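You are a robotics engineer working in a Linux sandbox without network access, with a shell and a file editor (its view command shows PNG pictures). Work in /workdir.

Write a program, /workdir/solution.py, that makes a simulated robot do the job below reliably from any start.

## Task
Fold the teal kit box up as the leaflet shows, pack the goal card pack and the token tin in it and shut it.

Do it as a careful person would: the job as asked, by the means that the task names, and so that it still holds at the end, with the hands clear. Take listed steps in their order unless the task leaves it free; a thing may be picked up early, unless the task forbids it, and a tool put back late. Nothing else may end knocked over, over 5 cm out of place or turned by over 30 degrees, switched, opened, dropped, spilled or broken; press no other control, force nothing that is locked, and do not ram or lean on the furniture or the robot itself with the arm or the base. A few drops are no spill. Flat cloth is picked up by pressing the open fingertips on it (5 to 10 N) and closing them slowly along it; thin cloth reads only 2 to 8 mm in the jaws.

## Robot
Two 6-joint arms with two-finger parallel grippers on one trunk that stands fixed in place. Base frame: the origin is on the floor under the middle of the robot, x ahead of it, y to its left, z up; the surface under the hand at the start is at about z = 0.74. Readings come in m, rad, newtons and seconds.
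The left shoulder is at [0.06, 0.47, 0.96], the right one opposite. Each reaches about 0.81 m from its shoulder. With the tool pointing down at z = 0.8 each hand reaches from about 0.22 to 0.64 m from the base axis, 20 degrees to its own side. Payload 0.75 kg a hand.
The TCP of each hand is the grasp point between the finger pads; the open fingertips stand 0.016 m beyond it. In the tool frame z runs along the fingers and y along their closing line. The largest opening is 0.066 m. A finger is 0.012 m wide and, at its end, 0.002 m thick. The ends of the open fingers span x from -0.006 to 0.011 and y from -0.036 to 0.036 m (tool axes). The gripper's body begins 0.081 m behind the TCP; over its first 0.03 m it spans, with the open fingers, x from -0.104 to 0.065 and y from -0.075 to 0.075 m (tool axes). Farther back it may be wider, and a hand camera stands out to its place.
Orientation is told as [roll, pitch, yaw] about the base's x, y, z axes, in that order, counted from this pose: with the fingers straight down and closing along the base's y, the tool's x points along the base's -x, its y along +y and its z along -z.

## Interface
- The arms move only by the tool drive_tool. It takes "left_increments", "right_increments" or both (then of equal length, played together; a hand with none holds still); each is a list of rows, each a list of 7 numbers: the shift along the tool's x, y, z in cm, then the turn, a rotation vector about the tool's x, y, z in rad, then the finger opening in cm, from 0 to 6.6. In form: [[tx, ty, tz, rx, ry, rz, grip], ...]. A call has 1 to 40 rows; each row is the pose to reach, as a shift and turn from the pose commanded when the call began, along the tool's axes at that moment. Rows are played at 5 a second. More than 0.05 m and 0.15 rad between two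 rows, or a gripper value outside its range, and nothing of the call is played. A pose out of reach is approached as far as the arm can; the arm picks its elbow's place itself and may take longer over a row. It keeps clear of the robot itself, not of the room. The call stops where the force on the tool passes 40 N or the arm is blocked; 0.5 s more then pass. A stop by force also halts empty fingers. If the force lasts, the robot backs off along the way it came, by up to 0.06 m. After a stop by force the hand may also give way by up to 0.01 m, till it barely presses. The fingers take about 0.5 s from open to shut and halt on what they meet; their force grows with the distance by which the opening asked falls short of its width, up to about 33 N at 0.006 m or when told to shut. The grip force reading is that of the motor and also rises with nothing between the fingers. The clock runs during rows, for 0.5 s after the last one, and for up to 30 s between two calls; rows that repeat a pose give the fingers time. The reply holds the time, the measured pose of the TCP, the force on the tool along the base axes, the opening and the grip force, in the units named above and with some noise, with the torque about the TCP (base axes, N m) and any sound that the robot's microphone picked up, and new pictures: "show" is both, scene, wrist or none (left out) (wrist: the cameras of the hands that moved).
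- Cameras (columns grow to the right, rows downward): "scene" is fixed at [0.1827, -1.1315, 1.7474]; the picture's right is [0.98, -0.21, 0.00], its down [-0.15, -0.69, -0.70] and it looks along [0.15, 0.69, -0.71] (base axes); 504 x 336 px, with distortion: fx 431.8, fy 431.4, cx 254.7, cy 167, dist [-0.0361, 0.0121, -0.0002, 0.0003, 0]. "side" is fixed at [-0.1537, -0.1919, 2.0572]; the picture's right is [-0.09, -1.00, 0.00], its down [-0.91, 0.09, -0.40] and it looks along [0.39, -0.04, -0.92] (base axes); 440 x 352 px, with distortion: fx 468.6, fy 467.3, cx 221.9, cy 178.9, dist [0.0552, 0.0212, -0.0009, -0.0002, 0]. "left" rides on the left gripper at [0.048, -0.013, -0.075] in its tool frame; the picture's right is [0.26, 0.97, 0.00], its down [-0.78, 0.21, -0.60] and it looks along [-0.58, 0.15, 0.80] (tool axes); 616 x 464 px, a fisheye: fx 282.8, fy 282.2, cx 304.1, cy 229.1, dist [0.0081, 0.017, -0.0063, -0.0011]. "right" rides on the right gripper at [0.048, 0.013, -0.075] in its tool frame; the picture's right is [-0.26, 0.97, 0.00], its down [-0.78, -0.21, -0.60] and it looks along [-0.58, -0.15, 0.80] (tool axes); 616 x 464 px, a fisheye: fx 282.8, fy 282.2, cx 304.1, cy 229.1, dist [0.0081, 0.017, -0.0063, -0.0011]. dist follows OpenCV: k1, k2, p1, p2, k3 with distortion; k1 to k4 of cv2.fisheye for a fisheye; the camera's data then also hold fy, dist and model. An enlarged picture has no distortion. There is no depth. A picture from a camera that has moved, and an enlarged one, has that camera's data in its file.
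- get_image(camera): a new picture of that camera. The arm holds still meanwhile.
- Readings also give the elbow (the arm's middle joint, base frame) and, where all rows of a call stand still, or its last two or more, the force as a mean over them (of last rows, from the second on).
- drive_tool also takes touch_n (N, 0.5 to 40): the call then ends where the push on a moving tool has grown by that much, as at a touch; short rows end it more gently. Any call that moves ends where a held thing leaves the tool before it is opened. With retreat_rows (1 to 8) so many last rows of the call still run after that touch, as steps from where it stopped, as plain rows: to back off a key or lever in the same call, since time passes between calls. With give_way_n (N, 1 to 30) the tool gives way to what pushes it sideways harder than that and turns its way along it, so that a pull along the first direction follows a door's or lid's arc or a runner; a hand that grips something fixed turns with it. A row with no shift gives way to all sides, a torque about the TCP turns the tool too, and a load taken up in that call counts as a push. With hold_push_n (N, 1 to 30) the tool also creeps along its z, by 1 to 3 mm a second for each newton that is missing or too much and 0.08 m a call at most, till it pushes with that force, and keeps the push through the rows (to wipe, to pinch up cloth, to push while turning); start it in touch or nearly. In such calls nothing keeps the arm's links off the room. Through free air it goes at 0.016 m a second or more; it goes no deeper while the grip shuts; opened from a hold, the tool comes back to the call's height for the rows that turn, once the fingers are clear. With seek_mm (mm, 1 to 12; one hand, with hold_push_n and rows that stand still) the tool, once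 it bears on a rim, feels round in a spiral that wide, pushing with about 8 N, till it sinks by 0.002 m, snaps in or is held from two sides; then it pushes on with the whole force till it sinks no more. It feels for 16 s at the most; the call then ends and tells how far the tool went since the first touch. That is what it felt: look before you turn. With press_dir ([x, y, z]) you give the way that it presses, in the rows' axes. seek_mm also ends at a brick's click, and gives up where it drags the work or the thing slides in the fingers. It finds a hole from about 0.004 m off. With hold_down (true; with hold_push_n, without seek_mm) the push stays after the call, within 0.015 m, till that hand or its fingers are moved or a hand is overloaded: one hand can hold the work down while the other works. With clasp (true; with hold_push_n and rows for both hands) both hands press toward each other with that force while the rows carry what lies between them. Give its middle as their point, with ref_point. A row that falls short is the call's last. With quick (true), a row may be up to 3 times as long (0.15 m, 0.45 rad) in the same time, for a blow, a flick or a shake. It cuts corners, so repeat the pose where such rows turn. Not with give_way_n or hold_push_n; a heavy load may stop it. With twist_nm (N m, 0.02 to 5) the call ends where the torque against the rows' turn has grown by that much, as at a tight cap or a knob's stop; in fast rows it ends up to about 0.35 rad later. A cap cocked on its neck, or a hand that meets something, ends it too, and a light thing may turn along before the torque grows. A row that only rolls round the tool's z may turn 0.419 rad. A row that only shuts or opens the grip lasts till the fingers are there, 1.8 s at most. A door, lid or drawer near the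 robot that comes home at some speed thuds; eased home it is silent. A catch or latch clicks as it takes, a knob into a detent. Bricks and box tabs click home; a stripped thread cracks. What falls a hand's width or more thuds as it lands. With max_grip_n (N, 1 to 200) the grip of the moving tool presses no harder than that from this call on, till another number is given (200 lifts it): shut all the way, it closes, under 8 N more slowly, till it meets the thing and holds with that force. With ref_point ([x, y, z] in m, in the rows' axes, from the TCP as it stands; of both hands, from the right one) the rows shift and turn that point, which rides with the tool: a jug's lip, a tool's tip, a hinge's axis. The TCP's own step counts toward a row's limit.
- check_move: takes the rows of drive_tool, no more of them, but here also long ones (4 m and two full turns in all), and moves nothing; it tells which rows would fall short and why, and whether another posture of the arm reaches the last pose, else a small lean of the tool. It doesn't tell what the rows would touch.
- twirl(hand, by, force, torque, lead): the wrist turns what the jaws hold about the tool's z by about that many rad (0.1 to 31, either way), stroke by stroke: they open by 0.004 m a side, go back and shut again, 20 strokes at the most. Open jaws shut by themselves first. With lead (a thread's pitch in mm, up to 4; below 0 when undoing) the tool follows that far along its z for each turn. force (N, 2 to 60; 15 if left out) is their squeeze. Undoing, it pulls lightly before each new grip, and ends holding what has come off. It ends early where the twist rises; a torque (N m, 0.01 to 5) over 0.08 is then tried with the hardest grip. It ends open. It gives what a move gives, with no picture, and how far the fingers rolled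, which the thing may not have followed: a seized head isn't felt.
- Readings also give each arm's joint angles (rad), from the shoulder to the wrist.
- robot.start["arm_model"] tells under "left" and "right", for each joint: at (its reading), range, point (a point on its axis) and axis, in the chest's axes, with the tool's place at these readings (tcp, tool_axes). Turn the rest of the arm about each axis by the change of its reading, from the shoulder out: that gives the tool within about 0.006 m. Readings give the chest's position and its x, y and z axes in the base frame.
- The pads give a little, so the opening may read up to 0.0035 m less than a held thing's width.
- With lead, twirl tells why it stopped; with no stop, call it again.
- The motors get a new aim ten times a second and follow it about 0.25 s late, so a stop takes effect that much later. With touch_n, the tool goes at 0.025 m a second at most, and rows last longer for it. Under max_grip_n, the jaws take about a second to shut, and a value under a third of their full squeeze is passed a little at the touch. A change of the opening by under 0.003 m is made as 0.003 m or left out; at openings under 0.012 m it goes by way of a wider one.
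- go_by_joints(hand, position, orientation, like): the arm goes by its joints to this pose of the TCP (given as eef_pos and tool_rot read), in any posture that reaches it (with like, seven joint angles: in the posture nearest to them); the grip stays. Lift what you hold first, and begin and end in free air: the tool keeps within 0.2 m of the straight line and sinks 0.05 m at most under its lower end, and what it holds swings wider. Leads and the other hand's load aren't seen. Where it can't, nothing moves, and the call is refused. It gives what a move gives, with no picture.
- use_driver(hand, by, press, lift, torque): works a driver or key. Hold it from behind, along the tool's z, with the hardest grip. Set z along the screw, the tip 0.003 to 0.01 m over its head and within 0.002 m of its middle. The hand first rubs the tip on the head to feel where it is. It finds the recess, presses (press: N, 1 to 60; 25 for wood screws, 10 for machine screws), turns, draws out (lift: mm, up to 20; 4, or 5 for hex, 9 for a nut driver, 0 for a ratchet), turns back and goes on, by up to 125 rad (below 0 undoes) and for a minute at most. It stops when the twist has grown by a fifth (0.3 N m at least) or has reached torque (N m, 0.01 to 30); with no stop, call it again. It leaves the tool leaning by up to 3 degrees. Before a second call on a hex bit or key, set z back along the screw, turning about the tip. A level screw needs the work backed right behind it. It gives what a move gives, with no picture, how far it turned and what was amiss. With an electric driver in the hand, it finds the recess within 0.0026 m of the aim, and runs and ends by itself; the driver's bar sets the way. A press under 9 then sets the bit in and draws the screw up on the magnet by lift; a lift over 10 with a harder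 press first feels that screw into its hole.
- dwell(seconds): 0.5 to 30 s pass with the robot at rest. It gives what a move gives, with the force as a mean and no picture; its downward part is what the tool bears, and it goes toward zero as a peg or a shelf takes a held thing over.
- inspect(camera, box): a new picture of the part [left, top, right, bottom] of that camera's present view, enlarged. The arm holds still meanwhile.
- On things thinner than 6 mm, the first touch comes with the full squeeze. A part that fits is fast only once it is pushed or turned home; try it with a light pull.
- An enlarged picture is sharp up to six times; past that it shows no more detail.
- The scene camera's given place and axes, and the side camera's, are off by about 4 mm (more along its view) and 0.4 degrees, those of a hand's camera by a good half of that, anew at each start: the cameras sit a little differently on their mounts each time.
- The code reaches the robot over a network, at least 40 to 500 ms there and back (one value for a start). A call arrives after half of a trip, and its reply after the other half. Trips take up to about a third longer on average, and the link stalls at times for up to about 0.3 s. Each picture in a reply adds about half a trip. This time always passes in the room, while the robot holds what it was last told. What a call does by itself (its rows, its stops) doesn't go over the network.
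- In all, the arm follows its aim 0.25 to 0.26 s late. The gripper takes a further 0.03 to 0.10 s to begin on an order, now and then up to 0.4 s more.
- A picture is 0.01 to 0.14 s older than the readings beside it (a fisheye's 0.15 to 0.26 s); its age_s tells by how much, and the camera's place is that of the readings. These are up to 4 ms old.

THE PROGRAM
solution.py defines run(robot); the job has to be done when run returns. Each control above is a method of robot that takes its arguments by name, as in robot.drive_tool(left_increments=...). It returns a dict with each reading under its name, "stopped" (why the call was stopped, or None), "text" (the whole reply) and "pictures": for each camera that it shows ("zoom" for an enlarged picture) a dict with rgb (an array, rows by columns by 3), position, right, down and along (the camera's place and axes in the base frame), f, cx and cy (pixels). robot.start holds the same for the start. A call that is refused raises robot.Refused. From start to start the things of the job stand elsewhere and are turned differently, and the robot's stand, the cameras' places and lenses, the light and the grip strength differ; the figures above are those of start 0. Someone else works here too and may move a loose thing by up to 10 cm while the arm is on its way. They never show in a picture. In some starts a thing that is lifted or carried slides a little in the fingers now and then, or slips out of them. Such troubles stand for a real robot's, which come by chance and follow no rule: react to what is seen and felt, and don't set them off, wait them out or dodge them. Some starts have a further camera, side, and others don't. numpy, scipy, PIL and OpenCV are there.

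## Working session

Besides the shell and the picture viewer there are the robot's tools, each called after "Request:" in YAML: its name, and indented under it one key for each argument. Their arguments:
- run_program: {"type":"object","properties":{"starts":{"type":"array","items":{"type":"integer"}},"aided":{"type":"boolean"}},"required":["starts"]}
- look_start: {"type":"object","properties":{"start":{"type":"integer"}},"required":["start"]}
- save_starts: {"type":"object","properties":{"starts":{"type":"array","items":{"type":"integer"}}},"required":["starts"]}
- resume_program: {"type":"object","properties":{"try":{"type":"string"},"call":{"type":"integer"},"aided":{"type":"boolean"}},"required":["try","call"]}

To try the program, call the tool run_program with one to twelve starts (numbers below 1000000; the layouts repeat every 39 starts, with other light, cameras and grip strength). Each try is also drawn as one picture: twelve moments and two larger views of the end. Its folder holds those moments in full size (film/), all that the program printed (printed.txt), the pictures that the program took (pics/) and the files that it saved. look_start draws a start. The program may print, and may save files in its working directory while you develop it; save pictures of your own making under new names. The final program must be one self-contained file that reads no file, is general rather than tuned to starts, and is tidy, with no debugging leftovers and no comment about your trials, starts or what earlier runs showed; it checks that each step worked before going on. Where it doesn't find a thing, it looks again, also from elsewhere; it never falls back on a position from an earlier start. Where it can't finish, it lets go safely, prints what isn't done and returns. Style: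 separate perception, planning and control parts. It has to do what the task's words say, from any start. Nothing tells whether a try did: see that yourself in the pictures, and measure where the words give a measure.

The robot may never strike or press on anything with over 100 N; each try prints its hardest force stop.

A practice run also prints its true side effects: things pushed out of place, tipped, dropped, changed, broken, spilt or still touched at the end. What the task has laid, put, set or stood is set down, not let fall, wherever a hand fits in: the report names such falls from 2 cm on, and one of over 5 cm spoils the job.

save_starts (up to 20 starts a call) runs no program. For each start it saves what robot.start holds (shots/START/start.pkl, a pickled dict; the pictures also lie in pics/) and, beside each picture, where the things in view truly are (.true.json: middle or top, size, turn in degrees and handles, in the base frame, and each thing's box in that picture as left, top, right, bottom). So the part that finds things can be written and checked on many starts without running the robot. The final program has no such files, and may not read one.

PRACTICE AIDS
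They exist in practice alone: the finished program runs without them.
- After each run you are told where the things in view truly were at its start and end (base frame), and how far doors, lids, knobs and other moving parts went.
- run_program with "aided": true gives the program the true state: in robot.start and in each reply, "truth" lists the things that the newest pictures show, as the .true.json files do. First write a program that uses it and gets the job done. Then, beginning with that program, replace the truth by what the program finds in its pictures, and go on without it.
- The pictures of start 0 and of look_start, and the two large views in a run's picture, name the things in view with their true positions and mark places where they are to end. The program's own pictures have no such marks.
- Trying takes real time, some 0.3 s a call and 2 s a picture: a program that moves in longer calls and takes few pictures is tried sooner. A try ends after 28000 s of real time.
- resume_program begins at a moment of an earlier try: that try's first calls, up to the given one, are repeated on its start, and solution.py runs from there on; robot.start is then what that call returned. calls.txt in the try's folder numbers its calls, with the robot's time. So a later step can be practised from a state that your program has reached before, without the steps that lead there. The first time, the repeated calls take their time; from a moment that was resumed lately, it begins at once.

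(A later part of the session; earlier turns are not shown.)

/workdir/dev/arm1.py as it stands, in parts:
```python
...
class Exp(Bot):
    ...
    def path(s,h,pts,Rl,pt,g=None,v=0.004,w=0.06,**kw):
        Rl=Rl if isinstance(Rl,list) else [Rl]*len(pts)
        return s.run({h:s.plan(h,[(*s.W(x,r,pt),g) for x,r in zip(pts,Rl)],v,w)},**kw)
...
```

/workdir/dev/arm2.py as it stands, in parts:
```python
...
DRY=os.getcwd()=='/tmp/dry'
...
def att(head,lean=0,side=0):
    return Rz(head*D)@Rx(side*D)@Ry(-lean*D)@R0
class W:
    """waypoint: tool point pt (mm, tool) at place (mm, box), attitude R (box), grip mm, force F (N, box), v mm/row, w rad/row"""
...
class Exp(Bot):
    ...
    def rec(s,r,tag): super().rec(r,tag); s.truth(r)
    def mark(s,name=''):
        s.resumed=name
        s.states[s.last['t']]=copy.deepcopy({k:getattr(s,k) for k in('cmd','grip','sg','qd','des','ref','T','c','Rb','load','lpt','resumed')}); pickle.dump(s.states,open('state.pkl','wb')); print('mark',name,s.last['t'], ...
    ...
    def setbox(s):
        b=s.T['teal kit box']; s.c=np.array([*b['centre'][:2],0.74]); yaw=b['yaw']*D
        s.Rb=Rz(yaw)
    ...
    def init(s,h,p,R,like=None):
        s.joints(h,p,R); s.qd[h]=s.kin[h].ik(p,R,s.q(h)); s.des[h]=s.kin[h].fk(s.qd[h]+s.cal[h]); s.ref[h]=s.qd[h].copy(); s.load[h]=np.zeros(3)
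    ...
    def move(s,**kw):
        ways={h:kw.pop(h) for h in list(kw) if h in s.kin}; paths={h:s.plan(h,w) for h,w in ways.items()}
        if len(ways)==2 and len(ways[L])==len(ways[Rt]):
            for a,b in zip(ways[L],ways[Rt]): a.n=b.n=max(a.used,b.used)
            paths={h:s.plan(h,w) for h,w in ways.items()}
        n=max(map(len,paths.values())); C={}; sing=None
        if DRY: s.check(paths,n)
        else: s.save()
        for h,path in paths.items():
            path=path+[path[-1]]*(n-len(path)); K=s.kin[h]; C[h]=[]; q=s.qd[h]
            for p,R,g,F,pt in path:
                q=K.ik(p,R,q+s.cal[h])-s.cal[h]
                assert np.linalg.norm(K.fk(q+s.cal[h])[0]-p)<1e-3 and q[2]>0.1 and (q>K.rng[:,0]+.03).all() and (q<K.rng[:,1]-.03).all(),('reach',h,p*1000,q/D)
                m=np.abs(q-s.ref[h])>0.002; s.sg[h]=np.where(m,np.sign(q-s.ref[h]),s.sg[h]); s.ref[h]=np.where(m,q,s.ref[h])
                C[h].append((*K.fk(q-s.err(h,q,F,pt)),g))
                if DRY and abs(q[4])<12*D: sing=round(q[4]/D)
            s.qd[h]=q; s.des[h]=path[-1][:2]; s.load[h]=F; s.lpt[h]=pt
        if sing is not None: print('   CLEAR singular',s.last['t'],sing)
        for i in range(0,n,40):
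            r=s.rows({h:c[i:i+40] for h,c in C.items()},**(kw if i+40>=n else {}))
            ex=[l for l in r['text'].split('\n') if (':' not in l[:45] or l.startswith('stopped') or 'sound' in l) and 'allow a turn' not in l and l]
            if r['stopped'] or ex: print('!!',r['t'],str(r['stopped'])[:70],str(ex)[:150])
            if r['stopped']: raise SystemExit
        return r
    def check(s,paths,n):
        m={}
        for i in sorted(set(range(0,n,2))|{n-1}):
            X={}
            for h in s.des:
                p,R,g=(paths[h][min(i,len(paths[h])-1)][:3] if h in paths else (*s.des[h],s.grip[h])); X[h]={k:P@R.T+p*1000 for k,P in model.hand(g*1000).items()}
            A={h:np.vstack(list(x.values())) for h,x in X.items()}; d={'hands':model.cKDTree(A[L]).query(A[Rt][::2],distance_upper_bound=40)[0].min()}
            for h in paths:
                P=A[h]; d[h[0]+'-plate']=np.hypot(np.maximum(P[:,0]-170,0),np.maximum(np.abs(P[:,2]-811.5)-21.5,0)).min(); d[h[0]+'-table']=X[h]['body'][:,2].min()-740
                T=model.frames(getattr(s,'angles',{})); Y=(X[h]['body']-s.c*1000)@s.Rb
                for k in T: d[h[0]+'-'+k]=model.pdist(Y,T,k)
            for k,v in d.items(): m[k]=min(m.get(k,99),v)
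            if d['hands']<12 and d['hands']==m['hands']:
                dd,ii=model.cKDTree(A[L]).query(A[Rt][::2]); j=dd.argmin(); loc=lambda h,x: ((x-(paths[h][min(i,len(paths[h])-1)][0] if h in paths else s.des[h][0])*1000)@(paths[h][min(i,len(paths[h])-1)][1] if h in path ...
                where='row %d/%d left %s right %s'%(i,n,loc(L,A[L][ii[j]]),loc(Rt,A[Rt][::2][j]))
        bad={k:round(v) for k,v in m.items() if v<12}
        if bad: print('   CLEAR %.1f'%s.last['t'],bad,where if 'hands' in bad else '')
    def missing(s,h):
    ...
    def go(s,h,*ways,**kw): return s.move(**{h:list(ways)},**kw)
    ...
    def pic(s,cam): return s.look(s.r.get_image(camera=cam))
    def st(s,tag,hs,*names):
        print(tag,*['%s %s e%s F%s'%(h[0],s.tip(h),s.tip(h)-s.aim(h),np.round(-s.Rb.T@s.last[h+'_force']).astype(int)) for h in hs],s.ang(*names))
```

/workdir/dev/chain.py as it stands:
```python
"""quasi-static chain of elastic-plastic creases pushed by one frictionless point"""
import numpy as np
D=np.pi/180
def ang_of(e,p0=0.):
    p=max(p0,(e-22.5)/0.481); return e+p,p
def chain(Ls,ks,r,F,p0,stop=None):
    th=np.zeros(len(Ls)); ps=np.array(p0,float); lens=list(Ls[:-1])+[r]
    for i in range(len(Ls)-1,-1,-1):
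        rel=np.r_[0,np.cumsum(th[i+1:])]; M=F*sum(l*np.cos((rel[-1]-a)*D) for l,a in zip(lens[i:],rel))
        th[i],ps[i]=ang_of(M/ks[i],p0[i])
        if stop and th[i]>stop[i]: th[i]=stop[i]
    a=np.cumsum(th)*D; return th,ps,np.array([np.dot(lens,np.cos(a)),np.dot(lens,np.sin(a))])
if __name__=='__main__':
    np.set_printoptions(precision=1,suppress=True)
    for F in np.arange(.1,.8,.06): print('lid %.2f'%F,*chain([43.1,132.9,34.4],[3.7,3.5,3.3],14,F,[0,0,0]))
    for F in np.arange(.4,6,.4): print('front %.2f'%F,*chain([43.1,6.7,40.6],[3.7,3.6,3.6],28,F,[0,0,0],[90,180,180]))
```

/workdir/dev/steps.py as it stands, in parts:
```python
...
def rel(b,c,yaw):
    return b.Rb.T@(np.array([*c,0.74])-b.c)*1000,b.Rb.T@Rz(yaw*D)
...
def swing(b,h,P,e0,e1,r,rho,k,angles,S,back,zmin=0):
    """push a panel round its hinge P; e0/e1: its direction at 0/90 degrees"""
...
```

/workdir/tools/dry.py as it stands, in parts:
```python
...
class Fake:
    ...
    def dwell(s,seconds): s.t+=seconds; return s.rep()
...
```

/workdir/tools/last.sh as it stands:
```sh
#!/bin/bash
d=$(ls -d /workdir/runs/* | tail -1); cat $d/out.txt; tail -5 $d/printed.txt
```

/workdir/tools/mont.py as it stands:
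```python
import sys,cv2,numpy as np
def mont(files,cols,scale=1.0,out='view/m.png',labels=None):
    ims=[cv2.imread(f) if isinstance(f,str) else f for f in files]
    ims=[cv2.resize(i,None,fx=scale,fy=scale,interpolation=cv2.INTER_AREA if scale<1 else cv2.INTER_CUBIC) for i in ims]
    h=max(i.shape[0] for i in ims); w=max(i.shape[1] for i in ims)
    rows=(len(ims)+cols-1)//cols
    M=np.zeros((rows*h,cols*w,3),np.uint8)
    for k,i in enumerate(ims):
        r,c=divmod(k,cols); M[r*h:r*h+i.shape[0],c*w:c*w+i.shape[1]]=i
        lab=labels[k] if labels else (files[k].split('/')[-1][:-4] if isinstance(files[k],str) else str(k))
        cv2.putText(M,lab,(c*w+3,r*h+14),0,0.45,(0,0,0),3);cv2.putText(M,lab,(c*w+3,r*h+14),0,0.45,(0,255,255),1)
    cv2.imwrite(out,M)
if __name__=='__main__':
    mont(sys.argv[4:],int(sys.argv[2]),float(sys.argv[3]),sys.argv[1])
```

Request:
resume_program:
  try: "034_start0"
  call: 144
  aided: true

```text
start 0: the program ran to its end; ended at 338 s after 17 calls; force stops 0; side effects: none; picture: runs/035_start0/film.png
truly, at the start (base frame, m): teal kit box middle [0.326, -0.105, 0.741], turned -3.0 degrees; goal card pack middle [0.554, -0.119, 0.749], turned -78.0 degrees; teal kit box inside top [0.326, -0.103, 0.743], turned -3.0 degrees; token tin middle [0.527, 0.025, 0.749], turned -111.0 degrees; teal kit box inner wall middle [0.319, -0.247, 0.741], turned to 0.0 degrees (shut 90.0, open 0.0); teal kit box wall top middle [0.32, -0.223, 0.741], turned to -0.0 degrees (shut 90.0, open 0.0); teal kit box front wall middle [0.321, -0.198, 0.741], turned to -0.0 degrees (shut 90.0, open 0.0); teal kit box right front ear middle [0.426, -0.206, 0.741], turned to -0.0 degrees (shut 90.0, open 0.0);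 teal kit box lid middle [0.336, 0.076, 0.741], turned to 0.0 degrees (shut 90.0, open 0.0); teal kit box back wall middle [0.331, -0.012, 0.741], turned to -0.0 degrees (shut 90.0, open 0.0); teal kit box left front ear middle [0.216, -0.194, 0.741], turned to -0.0 degrees (shut 90.0, open 0.0); teal kit box right lid wing middle [0.432, 0.074, 0.741], turned to 0.0 degrees (shut 90.0, open 0.0); box leaflet middle [0.529, -0.475, 0.873], turned -90.0 degrees; teal kit box right back ear middle [0.436, -0.018, 0.741], turned to 0.0 degrees (shut 90.0, open 0.0); teal kit box lid flap middle [0.34, 0.159, 0.741], turned to 0.0 degrees (shut 90.0, open 0.0); teal kit box left lid wing middle [0.241, 0.084, 0.741], turned to 0.0 degrees (shut 90.0, open 0.0)
truly, at the end (base frame, m): teal kit box middle [0.363, 0.044, 0.742], turned 4.0 degrees; goal card pack middle [0.554, -0.119, 0.749], turned -78.0 degrees; teal kit box inside top [0.363, 0.046, 0.743], turned 4.0 degrees; token tin middle [0.527, 0.025, 0.749], turned -111.0 degrees; teal kit box wall top middle [0.367, -0.024, 0.785], turned to 80.9 degrees (shut 90.0, open 0.0); teal kit box inner wall middle [0.367, -0.02, 0.764], turned to 98.0 degrees (shut 90.0, open 0.0); teal kit box front wall middle [0.368, -0.027, 0.763], turned to 89.4 degrees (shut 90.0, open 0.0); teal kit box left front ear middle [0.31, -0.028, 0.764], turned to 89.5 degrees (shut 90.0, open 0.0); teal kit box left side middle [0.278, 0.038, 0.763], turned to 88.6 degrees (shut 90.0, open 0.0); teal kit box left back ear middle [0.297, 0.115, 0.764], turned to 73.4 degrees (shut 90.0, open 0.0); teal kit box right side middle [0.447, 0.05, 0.763], turned to 88.6 degrees (shut 90.0, open 0.0); teal kit box back wall middle [0.356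, 0.137, 0.742], turned to -0.6 degrees (shut 90.0, open 0.0); teal kit box right back ear middle [0.419, 0.123, 0.764], turned to 73.3 degrees (shut 90.0, open 0.0); teal kit box left lid wing middle [0.255, 0.216, 0.769], turned to 0.0 degrees (shut 90.0, open 0.0); teal kit box lid middle [0.351, 0.22, 0.768], turned to 23.7 degrees (shut 90.0, open 0.0); teal kit box lid flap middle [0.345, 0.296, 0.801], turned to 1.3 degrees (shut 90.0, open 0.0)
truly, parts that move: teal kit box inner wall turns from 90 (shut) to 0 (open) degrees: 0 at the start, 0 to 125 on the way, 98 at the end; teal kit box wall top turns from 90 (shut) to 0 (open) degrees: -0 at the start, -0 to 81 on the way, 80.9 at the end; teal kit box front wall turns from 90 (shut) to 0 (open) degrees: -0 at the start, -0 to 90.7 on the way, 89.4 at the end; teal kit box right front ear turns from 90 (shut) to 0 (open) degrees: -0 at the start, -0 to 91.4 on the way, 89.9 at the end; teal kit box lid turns from 90 (shut) to 0 (open) degrees: 0 at the start, 0 to 24.3 on the way, 23.7 at the end; teal kit box back wall turns from 90 (shut) to 0 (open) degrees: -0 at the start, -0.9 to -0 on the way, -0.6 at the end; teal kit box left front ear turns from 90 (shut) to 0 (open) degrees: -0 at the start, -0 to 91.4 on the way, 89.5 at the end; teal kit box right lid wing turns from 90 (shut) to 0 (open) degrees: 0 at the start, 0 to 0 on the way, 0 at the end
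```

```bash
cd /workdir; tools/last.sh | cut -c1-230; python3 tools/mont.py view/m35.png 3 0.8 $(ls runs/035_start0/pics/*.png)
```

```text
resume 310.1 310.1
leant w8.4 f23.5 l [-67.6  98.5  93.6] e[ 0.4 -1.5 -1.4] F[ 1 -4 -1] r [ -8.6 -68.8   3.4] e[ 0.4 -0.8 -2.6] F[-5 -5 -1] fw=90.6 wt=58.6 iw=120.7 rfe=89.9 lfe=89.9 rs=87.6 ls=87.6 box 0 1 2 y3 t0
above w8.4 f23.7 l [-69.8 -64.6  49.7] e[-1.8  3.4 -4.3] F[ 2 -6 -3] r [ -8.9 -68.5   3.5] e[ 0.1 -0.5 -2.5] F[-4 -4 -1] fw=90.6 wt=59.0 iw=120.4 rfe=89.9? lfe=89.9 rs=87.6 ls=87.6 box 0 1 2 y3 t0
6 w8.4 f22.8 l [-69.8 -66.2  46.8] e[-1.8  1.8 -0.2] F[  1  -7 -14] r [ -9.  -68.5   3.2] e[ 0.  -0.5 -2.8] F[-2 -4 -2] fw=90.6 wt=59.4 iw=120.0 rfe=89.9? lfe=90.0 rs=87.7 ls=87.7 box 0 1 2 y3 t1
grip 12 w8.4 f23.0 l [-69.4 -65.9  46.3] e[-1.4  2.1 -0.7] F[  1  -8 -12] r [ -8.1 -69.2   3.2] e[ 0.9 -1.2 -2.8] F[-4 -3 -2] fw=90.6 wt=59.7 iw=119.7 rfe=89.9? lfe=90.0 rs=87.7 ls=87.7 box 0 1 2 y3 t1
12 w8.4 f23.0 l [-69.3 -66.6  46.7] e[-1.3  1.4  1.7] F[  0  -4 -21] r [ -8.1 -69.2   3.2] e[ 0.9 -1.2 -2.8] F[-2 -4 -2] fw=90.6 wt=59.9 iw=119.5 rfe=89.9? lfe=90.0 rs=87.7 ls=87.7 box 0 0 2 y3 t1
ease w12.3 f0.1 l [-69.5 -66.2  46.2] e[-1.5  1.8  1.2] F[ -2  -3 -19] r [-10.  -68.    3.2] e[-1.  -0.  -2.8] F[ 3  4 -1] fw=89.7 wt=70.7 iw=106.4 rfe=89.9? lfe=89.6 rs=88.2 ls=88.2 box 0 0 2 y3 t0
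grip 20 w8.4 f23.5 l [-68.8 -66.   46. ] e[-0.8  2.   1. ] F[ -1  -2 -20] r [ -9.8 -69.4   2.9] e[-0.8 -1.4 -3.1] F[-8 -8 -6] fw=89.9 wt=71.9 iw=108.3 rfe=89.9? lfe=89.6 rs=88.3 ls=88.3 box -1 0 2 y3 t0
!! 330.6 None ["left hand out of reach, approached as far as the arm can: row 1 (row 1: the arm would meet the robot's body; short by 0.004 m and 0.017 rad)"]
20 w8.4 f23.3 l [-69.3 -66.3  46.1] e[-1.3  1.7  1.1] F[ -1  -4 -24] r [ -9.2 -68.8   3.8] e[-0.2 -0.8 -2.2] F[-8 -8 -4] fw=89.9 wt=72.1 iw=108.2 rfe=89.9? lfe=89.6 rs=88.3 ls=88.3 box -1 0 2 y3 t0
open w30.4 f0.1 l [-69.2 -65.6  44.6] e[-1.2  2.4 -0.4] F[  0  -3 -21] r [ -9.4 -69.6   4.5] e[-0.4 -1.6 -1.5] F[ 6  7 -2] fw=89.4 wt=81.0 iw=98.0 rfe=89.9? lfe=89.5 rs=88.6 ls=88.6 box -1 1 2 y3 t0
off w30.4 f0.1 l [-63.5  36.4 108.4] e[ 4.5 -3.6  8.4] F[-2  8  3] r [ -9.5 -69.7   3.7] e[-0.5 -1.7 -2.3] F[6 7 0] fw=89.4 wt=80.9 iw=98.0 rfe=89.9? lfe=89.5 rs=88.6 ls=88.6 box -1 -1 2 y4 t0
done w30.4 f0.1 l [-63.7  36.4 108.7] e[ 4.3 -3.6  8.7] F[-2  8  2] r [ -7.1 -67.9  91.6] e[1.9 0.1 1.6] F[-4 -5  4] fw=89.4 wt=80.9 iw=98.0 rfe=89.9? lfe=89.5 rs=88.6 ls=88.6 box -1 -1 2 y4 t0
mark f7 337.5 wall 43
```

View /workdir/view/m35.png

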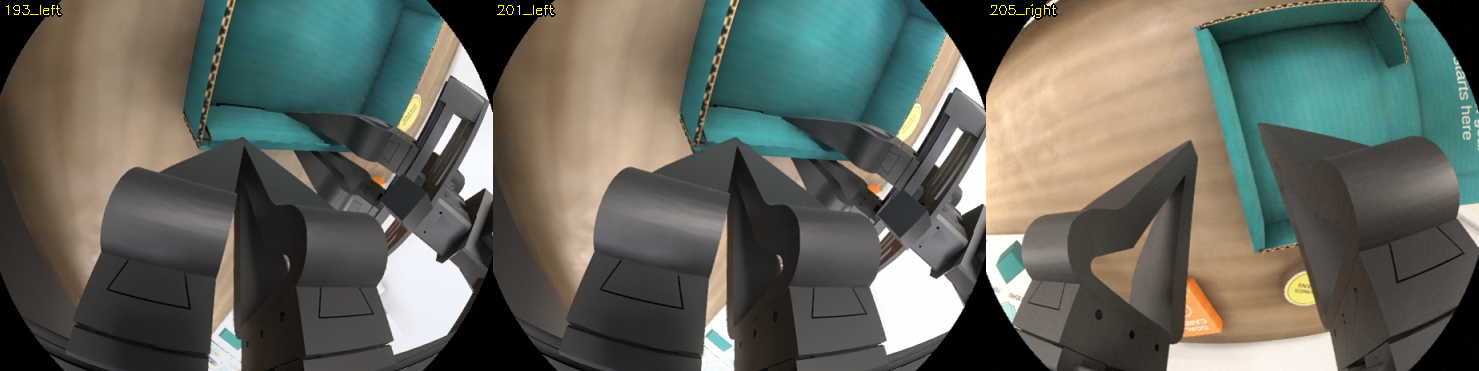

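```bash
cd /workdir && python3 - <<'E'
import pickle
m,log=pickle.load(open('runs/035_start0/log.pkl','rb'))
ks=set()
for l in log: ks|=set(l['r'])
print(ks)
for l in log[8:15]:
    print(l['r']['t'],[x[:150] for x in l['r']['text'].split('\n') if not x.startswith(('left_','right_','chest','t:'))])
E
grep -i -c click runs/035_start0/printed.txt; cat runs/035_start0/printed.txt | head; python3 tools/mont.py view/leaf.png 1 1 $(ls view/*leaf* | head -1) 2>/dev/null; ls view | head -50
```

```text
{'left hand out of reach, approached as far as the arm can', 'left_tool_rot', 'right_width', 'chest position', 'left_ft_torque', 'right_ft_torque', "left joints allow a turn about the tool's z of", 'stopped', 'chest axes', 'left_eef_pos', 'text', 'heard', 'left_force', 'right_eef_pos', 'right_elbow', 't', 'left_joint angles', 'truth', 'right_finger_force', 'left_elbow', 'left_finger_force', 'left_mean force', 'left_width', 'right_tool_rot', 'right_force', 'right_joint angles', "right joints allow a turn about the tool's z of", 'right_mean force'}
328.1 ["right joints allow a turn about the tool's z of: [2.269, -3.84]"]
329.8 ["right joints allow a turn about the tool's z of: [2.269, -3.84]"]
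330.6 ["left hand out of reach, approached as far as the arm can: row 1 (row 1: the arm would meet the robot's body; short by 0.004 m and 0.017 rad)", "left joints allow a turn about the tool's z of: [0.0, -2.618]"]
332.3 ["right joints allow a turn about the tool's z of: [2.269, -3.84]", 'heard: click, click']
335.4 ["left joints allow a turn about the tool's z of: [2.967, -2.967]"]
0
m.png
m2.png
m31.png
m32.png
m34.png
m35.pngls: cannot access 'view/*leaf*': No such file or directory
```

```bash
cd /workdir && cp runs/035_start0/state.pkl dev/ && tail -3 runs/035_start0/calls.txt | cut -c1-100; sed -i "s/or 'sound' in l/or 'heard' in l/" dev/arm2.py; cat >> dev/steps.py <<'E'
TRAY={'left side':88,'right side':88,'front wall':90,'wall top':90,'inner wall':90,**{a+' front ear':90 for a in('left','right')},**{a+' back ear':74 for a in('left','right')}}
def carry(b,c,yaw):
    b.setbox(); P=np.array([0,-68,22.])
    b.go(Rt,W(P+[0,0,70],att(0),(3,0,16),40,w=0.13),W(P,v=12),W(g=0,n=5),max_grip_n=20); b.st('pinch %.1f'%(b.last['right_width']*1000),(Rt,))
    t,Q=rel(b,c,yaw)
    b.go(Rt,W(t+Q@P,Q@att(0),v=10,w=0.05),W(),W(g=40,n=4),W(t+Q@P+[0,0,70],v=12),max_grip_n=200)
    if DRY: b.T['teal kit box'].update(centre=[*c,.741],yaw=yaw); b.r.start['truth'][0].update(b.T['teal kit box'])
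    b.pic('right'); b.setbox(); print('box now',b.c*1000,b.T['teal kit box']['yaw'])
LH=np.array([0,172,2.]); LA=att(90,20); LN=('lid','back wall','left lid wing','right lid wing','lid flap')
def liddown(b):
    arc=lambda t:(0,114.7+57*np.cos(t*D),2+57*np.sin(t*D))
    return [W(arc(40),v=12),*[W(arc(t),v=5) for t in(28,14,0)],W(F=(0,0,-PRESS))]
def lidup(b):
    arc=lambda t:(0,114.7+57*np.cos(t*D),2+57*np.sin(t*D))
    return [W(F=(0,0,0)),*[W(arc(t),v=5) for t in(14,28,45)],W((0,150,95),v=12)]
def wing(b,s,top,r=24,V=222,hold=0):
    S=lambda t: b.st(t,(L,Rt),*LN); b.setbox(); P=(3,35,4); A=att(0,0,-57); Z=12; u0=s*106
    b.angles.update(rock=0,lid=24)
    b.move(left=[W((s*130,V+50,130),A,P,66,w=0.12),W((s*135,V+50,50),v=15),W((u0,V,Z),v=8)],right=[W((0,150,95),LA,(9,0,16),40,w=0.13)]); S('under')
    b.angles.update(rock=18,lid=18); b.go(Rt,*liddown(b)); S('held'); b.pic('left')
    back=swing(b,L,(s*79.6,V,1.35),(s,0,0),(0,0,1),r,8,2.6,[t for t in(45,60,75,90,110,130,150,165,180,195) if t<top]+[top,top],S,95,8)
    if hold: b.rec(b.r.dwell(seconds=hold),'w')
    b.pic('left'); S('top'); b.move(**back)
    b.move(left=[W((s*100,V,60),v=6),W((s*100,V+30,130))],right=[W(F=(0,0,-PRESS))]); b.angles[('left' if s<0 else 'right')+' lid wing']=90; S('free')
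    b.go(Rt,*lidup(b)); b.pic('left'); S('done')
def flap(b,top,r=26,hold=0):
    S=lambda t: b.st(t,(L,Rt),*LN); b.setbox(); P=(3,34,15); A=att(0,0,-57); Z=10
    b.angles.update(rock=0,lid=24)
    b.move(left=[W((0,320,130),A,P,66,w=0.12),W((0,330,45),v=15),W((0,274,Z),v=8)],right=[W((0,150,95),LA,(9,0,16),40,w=0.13)]); S('under')
    b.angles.update(rock=18,lid=18); b.go(Rt,*liddown(b)); S('held'); b.pic('left')
    back=swing(b,L,(0,247.6,1.35),(0,1,0),(0,0,1),r,1,3.2,[t for t in(35,50,70,90,110,130,150,165,180,195) if t<top]+[top,top],S,100,2)
    if hold: b.rec(b.r.dwell(seconds=hold),'w')
    b.pic('left'); S('top'); b.move(**back)
    b.move(left=[W((0,270,45),v=6),W((0,290,130))],right=[W(F=(0,0,-PRESS))]); b.angles['lid flap']=90; S('free')
    b.go(Rt,*lidup(b)); b.pic('left'); S('done')
E
cat > solution.py <<'E'
import sys; sys.path.insert(0,'/workdir/dev')
from steps import *
def run(robot):
    sys.stdout=open('out.txt','w',buffering=1); b=Exp(robot); b.angles={'lid':24,**TRAY}
    b.go(L,W((0,200,150),att(0,0,-20),w=0.12))
    carry(b,(0.315,-0.06),-10); b.mark('moved')
    wing(b,-1,165); b.mark('w1'); wing(b,1,185); b.mark('w2'); flap(b,180); b.mark('w3')
E
W=0.01 python3 tools/dry.py 0 f7; grep CLEAR /tmp/dry/out.txt
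```

```text
159 335.4 s drive_tool
160 337.5 s drive_tool
161 337.6 s get_image
dry ok 58 calls 437 s
   CLEAR 349.6 {'l-plate': 10} 
   CLEAR 364.6 {'hands': 9} row 2/3 left [ -7. -34.   4.] right [-25.  45. -52.]
   CLEAR 365.7 {'hands': 4} row 2/3 left [ -7. -34.   4.] right [-26.  45. -48.]
   CLEAR 366.8 {'hands': 4} row 0/1 left [ -7. -34.   4.] right [-26.  45. -48.]
   CLEAR 367.5 {'hands': 7} row 0/9 left [ -7. -37.   4.] right [-25.  45. -52.]
   CLEAR 376.6 {'l-lid flap': 5} 
   CLEAR 392.6 {'hands': 10} row 2/3 left [ 13. -34.   4.] right [-25. -45. -52.]
   CLEAR 393.7 {'hands': 4} row 2/3 left [ 13. -34.   4.] right [-26. -45. -48.]
   CLEAR 394.8 {'hands': 1} row 2/3 left [ 14. -40.   1.] right [-26. -45. -48.]
   CLEAR 395.9 {'hands': 1} row 0/1 left [ 14. -40.   1.] right [-26. -45. -48.]
   CLEAR 396.6 {'hands': 1} row 0/1 left [ 14. -40.   1.] right [-26. -45. -48.]
   CLEAR 397.3 {'hands': 2} row 0/12 left [ 14. -40.   1.] right [-26. -45. -48.]
   CLEAR 420.4 {'hands': 9} row 3/4 left [ 22. -58. -57.] right [-110.   18.  -97.]
   CLEAR 421.7 {'hands': 7} row 3/4 left [-21. -58. -65.] right [-110.  -25.  -97.]
   CLEAR 423.0 {'hands': 2} row 3/4 left [ 21. -75. -74.] right [-110.   18. -103.]
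   CLEAR 424.3 {'hands': 1} row 2/3 left [ 21. -69. -79.] right [-110.   18.  -97.]
   CLEAR 425.4 {'hands': 0} row 2/3 left [ 21. -75. -84.] right [-110.   18.  -97.]
   CLEAR 426.5 {'hands': 0} row 0/1 left [ 21. -75. -84.] right [-110.   18.  -97.]
   CLEAR 427.2 {'hands': 1} row 2/12 left [ 21. -75. -79.] right [-110.   18. -103.]
   CLEAR 430.1 {'hands': 1} row 8/11 left [  7. -35.  16.] right [-110.    4. -103.]
```

```bash
cd /workdir && python3 - <<'E'
s=open('dev/steps.py').read()
s=s.replace("LA=att(90,20)","LA=att(0,0,25)")
s=s.replace("def liddown(b):\n    arc=lambda t:(0,","def liddown(b,u):\n    arc=lambda t:(u,").replace("def lidup(b):\n    arc=lambda t:(0,","def lidup(b,u):\n    arc=lambda t:(u,").replace("for t in(14,28,45)],W((0,150,95),v=12)]","for t in(14,28,45)],W((u,150,95),v=12)]")
i=s.index('def wing'); j=s.index('def flap'); w=s[i:j]; f=s[j:]
w=w.replace("Z=12; u0=s*106","Z=12; u0=s*106; u=-s*30").replace("W((0,150,95),LA,(9,0,16),40","W((u,150,95),LA,(3,0,16),0").replace("liddown(b)","liddown(b,u)").replace("lidup(b)","lidup(b,u)").replace("W((s*130,V+50,130),A,P,66,w=0.12),W((s*135,V+50,50),v=15)","W((s*126,V+50,140),A,P,66,w=0.12),W((s*128,V+50,55),v=15),W((s*124,V+30,35),v=10)")
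f=f.replace("Z=10","Z=10; u=-45; U=35").replace("W((0,150,95),LA,(9,0,16),40","W((u,150,95),LA,(3,0,16),0").replace("liddown(b)","liddown(b,u)").replace("lidup(b)","lidup(b,u)").replace("W((0,","W((U,").replace("(0,247.6,1.35)","(U,247.6,1.35)")
open('dev/steps.py','w').write(s[:i]+w+f)
E
W=0.01 python3 tools/dry.py 0 f7; grep CLEAR /tmp/dry/out.txt
```

```text
dry ok 58 calls 437 s
   CLEAR 354.5 {'r-right back ear': 11} 
   CLEAR 358.4 {'r-right back ear': 11} 
   CLEAR 359.1 {'r-right back ear': 11} 
   CLEAR 360.2 {'r-right back ear': 11} 
   CLEAR 361.3 {'r-right back ear': 11} 
   CLEAR 362.4 {'r-right back ear': 11} 
   CLEAR 363.5 {'r-right back ear': 11} 
   CLEAR 364.6 {'r-right back ear': 11} 
   CLEAR 365.7 {'r-right back ear': 11} 
   CLEAR 366.8 {'r-right back ear': 11} 
   CLEAR 367.5 {'r-right back ear': 11} 
   CLEAR 369.8 {'r-right back ear': 11} 
   CLEAR 372.5 {'r-right back ear': 11} 
   CLEAR 376.6 {'l-lid flap': 5} 
   CLEAR 382.5 {'r-left back ear': 11} 
   CLEAR 386.4 {'r-left back ear': 11} 
   CLEAR 387.1 {'r-left back ear': 11} 
   CLEAR 388.2 {'r-left back ear': 11} 
   CLEAR 389.3 {'r-left back ear': 11} 
   CLEAR 390.4 {'r-left back ear': 11} 
   CLEAR 391.5 {'r-left back ear': 11} 
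   CLEAR 392.6 {'r-left back ear': 11} 
   CLEAR 393.7 {'r-left back ear': 11} 
   CLEAR 394.8 {'r-left back ear': 11} 
   CLEAR 395.9 {'r-left back ear': 11} 
   CLEAR 396.6 {'r-left back ear': 11} 
   CLEAR 397.3 {'r-left back ear': 11} 
   CLEAR 400.2 {'r-left back ear': 11} 
   CLEAR 402.9 {'r-left back ear': 11} 
   CLEAR 411.7 {'r-left back ear': 8} 
   CLEAR 415.6 {'r-left back ear': 8} 
   CLEAR 416.5 {'r-left back ear': 8} 
   CLEAR 417.6 {'r-left back ear': 8} 
   CLEAR 418.9 {'r-left back ear': 8} 
   CLEAR 420.2 {'r-left back ear': 8} 
   CLEAR 421.5 {'r-left back ear': 8} 
   CLEAR 422.8 {'r-left back ear': 8} 
   CLEAR 424.1 {'r-left back ear': 8} 
   CLEAR 425.2 {'r-left back ear': 8} 
   CLEAR 426.3 {'r-left back ear': 8} 
   CLEAR 427.0 {'r-left back ear': 8} 
   CLEAR 429.9 {'r-left back ear': 8} 
   CLEAR 432.6 {'r-left back ear': 8} 
```

```bash
cd /workdir && sed -i 's/LA=att(0,0,25)/LA=att(0,0,20)/' dev/steps.py && python3 - <<'E'
s=open('dev/arm2.py').read()
s=s.replace("        if bad: print(","        new=bad!=getattr(s,'bad',None); s.bad=bad\n        if bad and new: print(")
open('dev/arm2.py','w').write(s)
E
W=0.01 python3 tools/dry.py 0 f7; grep CLEAR /tmp/dry/out.txt
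```

```text
dry ok 58 calls 437 s
   CLEAR 376.6 {'l-lid flap': 5} 
```

Request:
resume_program:
  try: "035_start0"
  call: 160
  aided: true

```text
start 0: the program ran to its end; ended at 375 s after 19 calls; force stops 1, the hardest at 44 N; side effects: kit box lid is still touched; picture: runs/036_start0/film.png
truly, at the start (base frame, m): teal kit box middle [0.326, -0.105, 0.741], turned -3.0 degrees; goal card pack middle [0.554, -0.119, 0.749], turned -78.0 degrees; teal kit box inside top [0.326, -0.103, 0.743], turned -3.0 degrees; token tin middle [0.527, 0.025, 0.749], turned -111.0 degrees; teal kit box inner wall middle [0.319, -0.247, 0.741], turned to 0.0 degrees (shut 90.0, open 0.0); teal kit box wall top middle [0.32, -0.223, 0.741], turned to -0.0 degrees (shut 90.0, open 0.0); teal kit box front wall middle [0.321, -0.198, 0.741], turned to -0.0 degrees (shut 90.0, open 0.0); teal kit box right front ear middle [0.426, -0.206, 0.741], turned to -0.0 degrees (shut 90.0, open 0.0); teal kit box lid middle [0.336, 0.076, 0.741], turned to 0.0 degrees (shut 90.0, open 0.0); teal kit box back wall middle [0.331, -0.012, 0.741], turned to -0.0 degrees (shut 90.0, open 0.0); teal kit box left front ear middle [0.216, -0.194, 0.741], turned to -0.0 degrees (shut 90.0, open 0.0); teal kit box right lid wing middle [0.432, 0.074, 0.741], turned to 0.0 degrees (shut 90.0, open 0.0); box leaflet middle [0.529, -0.475, 0.873], turned -90.0 degrees; teal kit box right back ear middle [0.436, -0.018, 0.741], turned to 0.0 degrees (shut 90.0, open 0.0); teal kit box lid flap middle [0.34, 0.159, 0.741], turned to 0.0 degrees (shut 90.0, open 0.0); teal kit box left lid wing middle [0.241, 0.084, 0.741], turned to 0.0 degrees (shut 90.0, open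 0.0)
truly, at the end (base frame, m): teal kit box middle [0.341, -0.073, 0.77], turned -6.0 degrees; goal card pack middle [0.554, -0.119, 0.749], turned -78.0 degrees; teal kit box inside top [0.342, -0.071, 0.771], turned -6.0 degrees; token tin middle [0.527, 0.025, 0.749], turned -111.0 degrees; teal kit box lid middle [0.361, 0.103, 0.743], turned to 17.0 degrees (shut 90.0, open 0.0); teal kit box right lid wing middle [0.457, 0.095, 0.744], turned to 1.1 degrees (shut 90.0, open 0.0); teal kit box back wall middle [0.352, 0.017, 0.747], turned to -2.2 degrees (shut 90.0, open 0.0); teal kit box left lid wing middle [0.267, 0.117, 0.748], turned to 16.4 degrees (shut 90.0, open 0.0); teal kit box right back ear middle [0.411, -0.002, 0.774], turned to 73.3 degrees (shut 90.0, open 0.0); teal kit box lid flap middle [0.371, 0.186, 0.746], turned to 1.4 degrees (shut 90.0, open 0.0); teal kit box left back ear middle [0.289, 0.012, 0.773], turned to 73.2 degrees (shut 90.0, open 0.0); teal kit box right side middle [0.426, -0.078, 0.791], turned to 88.6 degrees (shut 90.0, open 0.0); teal kit box left side middle [0.258, -0.059, 0.791], turned to 88.6 degrees (shut 90.0, open 0.0); teal kit box inner wall middle [0.335, -0.13, 0.807], turned to 100.4 degrees (shut 90.0, open 0.0); teal kit box wall top middle [0.335, -0.129, 0.828], turned to 78.4 degrees (shut 90.0, open 0.0); teal kit box front wall middle [0.334, -0.138, 0.807], turned to 89.4 degrees (shut 90.0, open 0.0)
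truly, parts that move: teal kit box inner wall turns from 90 (shut) to 0 (open) degrees: 0 at the start, 0 to 121.2 on the way, 100.4 at the end; teal kit box wall top turns from 90 (shut) to 0 (open) degrees: -0 at the start, -0 to 81 on the way, 78.4 at the end; teal kit box front wall turns from 90 (shut) to 0 (open) degrees: -0 at the start, -0 to 90.6 on the way, 89.4 at the end; teal kit box right front ear turns from 90 (shut) to 0 (open) degrees: -0 at the start, -0 to -0 on the way, -0 at the end; teal kit box lid turns from 90 (shut) to 0 (open) degrees: 0 at the start, 0 to 24.3 on the way, 17 at the end; teal kit box back wall turns from 90 (shut) to 0 (open) degrees: -0 at the start, -2.2 to -0 on the way, -2.2 at the end; teal kit box left front ear turns from 90 (shut) to 0 (open) degrees: -0 at the start, -0 to 90 on the way, 89.5 at the end; teal kit box right lid wing turns from 90 (shut) to 0 (open) degrees: 0 at the start, 0 to 8.9 on the way, 1.1 at the end
```

```bash
cd /workdir && tools/last.sh | cut -c1-230; python3 tools/mont.py view/m36.png 3 0.8 $(ls runs/036_start0/pics/*.png)
```

```text
resume 337.5 337.5
pinch 8.6 r [ -1.9 -69.7  17.8] e[-1.9 -1.7 -4.2] F[ 0  0 -2]  box -1 -1 2 y4 t0
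box now [316. -63. 740.] -10.0
mark moved 351.7 wall 12
under l [-94.5 220.   18.7] e[11.5 -2.   6.7] F[ 3 -2 -4] r [ 30.3 151.1  96.3] e[0.3 1.1 1.3] F[ 3 11  0] l=24.0 bw=-0.5 llw=0.0 rlw=0.0 lf=1.3 box 0 0 2 y-10 t0
held l [-96.3 220.4  15.2] e[ 9.7 -1.6  3.2] F[2 0 3] r [ 32.6 175.9  13.7] e[ 2.6  4.2 11.7] F[  1   5 -20] l=20.5 bw=-1.3 llw=0.0 rlw=2.6 lf=1.3 box 17 7 44 y-7 t17
45 res [0. 0. 0.] l [-94.9 221.3  15.3] e[ 8.3 -0.7  3.5] F[ 8 -2  3] r [ 32.4 175.7  13.1] e[ 2.4  4.  11.1] F[  1   6 -19] l=20.4 bw=-1.3 llw=0.0 rlw=2.6 lf=1.3 box 17 7 44 y-7 t17
60 res [ 0.2 -2.   0.4] l [-92.9 222.5  17.9] e[6.8 0.5 0.4] F[ 2 -1 16] r [ 33.1 175.9  13.5] e[ 3.1  4.2 11.5] F[  1   7 -23] l=20.4 bw=-1.3 llw=0.0 rlw=4.6 lf=1.3 box 18 7 47 y-7 t18
75 res [ 1.6 -2.9  1. ] l [-92.3 223.3  20.7] e[ 2.5  1.3 -1.4] F[ 3 -2 18] r [ 33.9 176.   13.7] e[ 3.9  4.3 11.7] F[ -2  -2 -24] l=20.4 bw=-1.3 llw=0.0 rlw=6.2 lf=1.3 box 18 8 49 y-7 t19
90 res [ 3.  -3.3  1.3] l [-88.3 224.8  23.2] e[ 0.7  2.8 -2.1] F[ 5 -4 18] r [ 36.7 176.   15.8] e[ 6.7  4.3 13.8] F[ -1   2 -25] l=20.3 bw=-1.3 llw=0.0 rlw=6.1 lf=1.3 box 18 8 49 y-8 t19
110 res [ 4.  -3.5  0.7] l [-71.9 225.5  28.2] e[8.3 3.5 1.1] F[14 -7  4] r [ 46.6 173.6  18.2] e[16.6  1.9 16.2] F[ -5   1 -22] l=20.0 bw=-1.3 llw=0.0 rlw=6.3 lf=1.3 box 20 6 48 y-11 t19
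130 res [ 3.2 -4.7  0. ] l [-64.  225.3  26.9] e[7.3 3.3 1.1] F[15 -8  1] r [ 52.  170.1  17.9] e[22.  -1.6 15.9] F[ -2  10 -22] l=19.8 bw=-1.3 llw=0.0 rlw=4.3 lf=0.6 box 20 2 45 y-13 t17
150 res [ 2.  -5.3 -0.7] l [-59.8 227.1  20.6] e[ 3.7  5.1 -0.9] F[15 -9  3] r [ 55.1 168.9  14.9] e[25.1 -2.8 12.9] F[ -7  -2 -24] l=19.7 bw=-1.3 llw=0.0 rlw=3.8 lf=0.8 box 18 2 44 y-14 t17
165 res [ 1.7 -5.4 -2.1] l [-57.5 225.8  15.9] e[ 1.3  3.8 -0.7] F[ 15 -10   1] r [ 57.3 167.1  12.7] e[27.3 -4.6 10.7] F[ -6   4 -20] l=19.6 bw=-1.3 llw=0.0 rlw=3.6 lf=1.1 box 19 0 44 y-14 t17
165 res [ 1.6 -4.8 -3.3] l [-57.6 225.3  16.3] e[ 1.2  3.3 -0.3] F[ 12 -13   4] r [ 57.4 166.7  12.8] e[27.4 -5.  10.8] F[ -5   6 -24] l=19.6 bw=-1.3 llw=0.0 rlw=3.8 lf=1.1 box 19 0 44 y-14 t17
top l [-57.6 225.3  16.3] e[ 1.2  3.3 -0.3] F[ 12 -13   4] r [ 57.4 166.7  12.8] e[27.4 -5.  10.8] F[ -5   6 -24] l=19.6 bw=-1.3 llw=0.0 rlw=3.8 lf=1.1 box 19 0 44 y-14 t17
!! 375.3 stopped in row 7 (right hand): the force on the tool passed its limit  ['stopped in row 7 (right hand): the force on the tool passed its limit at 44 N (the readings are from after the stop); the commanded pose is now the 
```

View /workdir/view/m36.png

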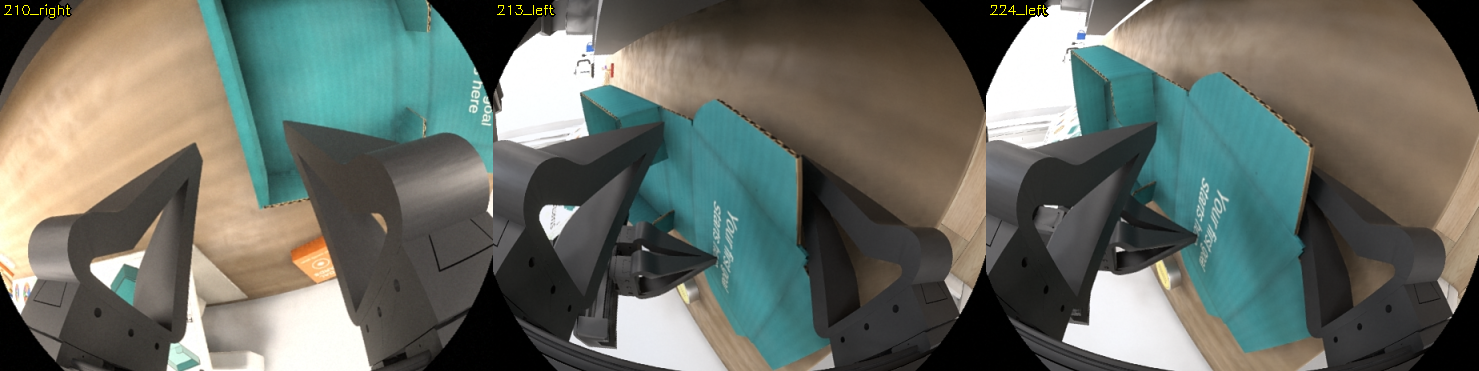

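```bash
cd /workdir && cp runs/036_start0/state.pkl dev/ && grep -n "351\.\|352\." runs/036_start0/calls.txt | cut -c1-100; python3 - <<'E'
s=open('dev/steps.py').read()
s=s.replace("P=(3,35,4); A=att(0,0,-57); Z=12; u0=s*106","P=(3,35,4); A=att(-s*22,0,-57); Z=11; u0=s*109")
s=s.replace("def wing(b,s,top,r=24,V=222","def wing(b,s,top,r=26,V=218")
open('dev/steps.py','w').write(s)
E
cat > solution.py <<'E'
import sys; sys.path.insert(0,'/workdir/dev')
from steps import *
import steps; steps.PRESS=12
def run(robot):
    sys.stdout=open('out.txt','w',buffering=1); b=Exp(robot); b.angles={'lid':24,**TRAY}
    b.init(L,*b.des[L])
    carry(b,(0.305,-0.06),-25)
    wing(b,-1,165); b.mark('w1'); b.go(L,W((0,280,150))); carry(b,(0.32,-0.06),2); wing(b,1,185); b.mark('w2'); flap(b,180); b.mark('w3')
E
W=0.01 python3 tools/dry.py 0 moved; grep CLEAR /tmp/dry/out.txt
```

```text
163:163 351.7 s drive_tool
164:164 351.8 s get_image
dry ok 62 calls 457 s
   CLEAR 389.2 {'r-front wall': 8, 'r-wall top': 7, 'r-inner wall': 10, 'r-left front ear': 10} 
```

Request:
resume_program:
  try: "036_start0"
  call: 163
  aided: true

```text
start 0: the program ran to its end; ended at 386 s after 19 calls; force stops 1, the hardest at 79 N; side effects: kit box lid is still touched; picture: runs/037_start0/film.png
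truly, at the start (base frame, m): teal kit box middle [0.326, -0.105, 0.741], turned -3.0 degrees; goal card pack middle [0.554, -0.119, 0.749], turned -78.0 degrees; teal kit box inside top [0.326, -0.103, 0.743], turned -3.0 degrees; token tin middle [0.527, 0.025, 0.749], turned -111.0 degrees; teal kit box inner wall middle [0.319, -0.247, 0.741], turned to 0.0 degrees (shut 90.0, open 0.0); teal kit box wall top middle [0.32, -0.223, 0.741], turned to -0.0 degrees (shut 90.0, open 0.0); teal kit box front wall middle [0.321, -0.198, 0.741], turned to -0.0 degrees (shut 90.0, open 0.0); teal kit box right front ear middle [0.426, -0.206, 0.741], turned to -0.0 degrees (shut 90.0, open 0.0); teal kit box lid middle [0.336, 0.076, 0.741], turned to 0.0 degrees (shut 90.0, open 0.0); teal kit box back wall middle [0.331, -0.012, 0.741], turned to -0.0 degrees (shut 90.0, open 0.0); teal kit box left front ear middle [0.216, -0.194, 0.741], turned to -0.0 degrees (shut 90.0, open 0.0); teal kit box right lid wing middle [0.432, 0.074, 0.741], turned to 0.0 degrees (shut 90.0, open 0.0); box leaflet middle [0.529, -0.475, 0.873], turned -90.0 degrees; teal kit box right back ear middle [0.436, -0.018, 0.741], turned to 0.0 degrees (shut 90.0, open 0.0); teal kit box lid flap middle [0.34, 0.159, 0.741], turned to 0.0 degrees (shut 90.0, open 0.0); teal kit box left lid wing middle [0.241, 0.084, 0.741], turned to 0.0 degrees (shut 90.0, open 0.0)
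truly, at the end (base frame, m): teal kit box middle [0.315, -0.065, 0.769], turned -23.0 degrees; goal card pack middle [0.554, -0.119, 0.749], turned -78.0 degrees; teal kit box inside top [0.315, -0.063, 0.77], turned -23.0 degrees; token tin middle [0.527, 0.025, 0.749], turned -111.0 degrees; teal kit box lid middle [0.385, 0.099, 0.743], turned to 16.9 degrees (shut 90.0, open 0.0); teal kit box right lid wing middle [0.474, 0.063, 0.744], turned to 1.4 degrees (shut 90.0, open 0.0); teal kit box back wall middle [0.35, 0.019, 0.747], turned to -2.6 degrees (shut 90.0, open 0.0); teal kit box right back ear middle [0.402, -0.017, 0.773], turned to 73.2 degrees (shut 90.0, open 0.0); teal kit box left lid wing middle [0.299, 0.139, 0.748], turned to 15.7 degrees (shut 90.0, open 0.0); teal kit box lid flap middle [0.418, 0.175, 0.746], turned to 1.3 degrees (shut 90.0, open 0.0); teal kit box left back ear middle [0.289, 0.031, 0.773], turned to 73.1 degrees (shut 90.0, open 0.0); teal kit box right side middle [0.394, -0.094, 0.79], turned to 88.6 degrees (shut 90.0, open 0.0); teal kit box left side middle [0.239, -0.027, 0.79], turned to 88.6 degrees (shut 90.0, open 0.0); teal kit box inner wall middle [0.292, -0.118, 0.806], turned to 102.1 degrees (shut 90.0, open 0.0); teal kit box wall top middle [0.292, -0.117, 0.827], turned to 76.7 degrees (shut 90.0, open 0.0); teal kit box front wall middle [0.289, -0.125, 0.806], turned to 89.5 degrees (shut 90.0, open 0.0)
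truly, parts that move: teal kit box inner wall turns from 90 (shut) to 0 (open) degrees: 0 at the start, 0 to 102.2 on the way, 102.1 at the end; teal kit box wall top turns from 90 (shut) to 0 (open) degrees: -0 at the start, -0 to 80.9 on the way, 76.7 at the end; teal kit box front wall turns from 90 (shut) to 0 (open) degrees: -0 at the start, -0 to 90 on the way, 89.5 at the end; teal kit box right front ear turns from 90 (shut) to 0 (open) degrees: -0 at the start, -0 to -0 on the way, -0 at the end; teal kit box lid turns from 90 (shut) to 0 (open) degrees: 0 at the start, 0 to 24.3 on the way, 16.9 at the end; teal kit box back wall turns from 90 (shut) to 0 (open) degrees: -0 at the start, -2.6 to -0 on the way, -2.6 at the end; teal kit box left front ear turns from 90 (shut) to 0 (open) degrees: -0 at the start, -0 to 89.5 on the way, 89.5 at the end; teal kit box right lid wing turns from 90 (shut) to 0 (open) degrees: 0 at the start, 0 to 9.8 on the way, 1.4 at the end
```

```bash
cd /workdir && tools/last.sh | cut -c1-210; python3 tools/mont.py view/m36.png 3 0.8 $(ls runs/037_start0/pics/*.png)
```

```text
resume 351.7 351.7
pinch 8.6 r [  0.9 -69.4  21. ] e[ 0.9 -1.4 -1. ] F[ 1  1 -5]  box 1 -3 2 y-10 t0
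box now [305. -62. 740.] -25.0
under l [-108.3  217.1   12. ] e[ 0.7 -0.9  1. ] F[ 4 -1 -4] r [ 29.4 151.2  94.8] e[-0.6  1.2 -0.2] F[2 9 0] l=24.3 bw=-0.3 llw=0.0 rlw=0.0 lf=1.3 box 0 0 2 y-25 t0
held l [-109.   217.5    9.1] e[ 0.  -0.5 -1.9] F[3 0 0] r [ 31.1 174.3   5.1] e[1.1 2.6 3.1] F[  0  -7 -13] l=19.9 bw=-1.2 llw=8.2 rlw=4.3 lf=1.3 box 7 8 45 y-23 t19
45 res [0. 0. 0.] l [-108.4  217.     9.5] e[-3.8 -1.  -3.6] F[ 7 -2 11] r [ 30.4 174.2   5.1] e[0.4 2.5 3.1] F[ -2  -2 -14] l=19.9 bw=-1.2 llw=9.1 rlw=4.1 lf=1.3 box 8 7 45 y-23 t19
60 res [1.2 1.6 0.4] l [-100.6  220.    15.9] e[ 0.1  2.  -3.3] F[ 8 -2 13] r [ 35.3 174.2   7.8] e[5.3 2.5 5.8] F[ -3   6 -15] l=19.8 bw=-1.2 llw=12.4 rlw=5.3 lf=1.3 box 8 7 47 y-25 t19
75 res [3.5 2.1 0.6] l [-92.9 223.5  20.1] e[ 2.5  5.5 -4. ] F[11 -4 12] r [ 39.2 173.4   8.2] e[9.2 1.7 6.2] F[ -5   5 -17] l=19.7 bw=-1.2 llw=14.1 rlw=6.4 lf=1.3 box 7 8 48 y-27 t20
90 res [5.8 1.5 0.1] l [-83.4 226.2  24.6] e[ 5.6  8.2 -2.8] F[13 -5 13] r [ 43.4 173.9  10.4] e[13.4  2.2  8.4] F[ -6   8 -18] l=19.7 bw=-1.2 llw=15.9 rlw=7.8 lf=1.3 box 8 8 50 y-29 t20
110 res [ 6.  -0.1 -0.6] l [-72.5 229.7  27.6] e[ 7.  11.7 -1.4] F[18 -6  1] r [ 47.9 174.8  11.7] e[17.9  3.1  9.7] F[ -9  -4 -19] l=19.7 bw=-1.2 llw=17.3 rlw=9.3 lf=1.3 box 6 11 53 y-31 t21
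130 res [ 5.4 -1.3 -2.3] l [-65.5 228.9  24. ] e[ 4.6 10.9 -3.3] F[17 -6  1] r [ 48.1 175.3  12.8] e[18.1  3.6 10.8] F[ -8   4 -19] l=19.7 bw=-1.3 llw=12.7 rlw=9.8 lf=1.3 box 6 11 54 y-32 t21
150 res [ 4.6 -2.3 -3. ] l [-59.8 225.8  19.8] e[ 2.   7.8 -2.7] F[15 -6  2] r [ 48.7 175.5  13.7] e[18.7  3.8 11.7] F[ -7   3 -17] l=19.7 bw=-1.3 llw=6.2 rlw=9.7 lf=1.3 box 6 11 53 y-32 t21
165 res [ 4.  -2.7 -3.6] l [-58.7 224.5  11.5] e[-1.8  6.5 -5.7] F[15 -7  0] r [ 48.3 175.1  11.1] e[18.3  3.4  9.1] F[ -6   5 -17] l=19.7 bw=-1.3 llw=5.2 rlw=7.6 lf=1.3 box 5 11 50 y-32 t20
165 res [ 3.5 -3.5 -3.4] l [-58.7 224.1  11.3] e[-1.8  6.1 -5.8] F[10 -7  2] r [ 47.9 174.7  11.1] e[17.9  3.   9.1] F[ -5  10 -18] l=19.7 bw=-1.3 llw=5.1 rlw=7.3 lf=1.3 box 5 11 50 y-32 t20
top l [-58.7 224.1  11.3] e[-1.8  6.1 -5.8] F[10 -7  2] r [ 47.9 174.7  11.1] e[17.9  3.   9.1] F[ -5  10 -18] l=19.7 bw=-1.3 llw=5.1 rlw=7.3 lf=1.3 box 4 11 50 y-32 t20
!! 385.8 stopped in row 9 (right hand): the force on the tool passed its limit  ['stopped in row 9 (right hand): the force on the tool passed its limit at 79 N (the readings are from after the stop); the comman
```

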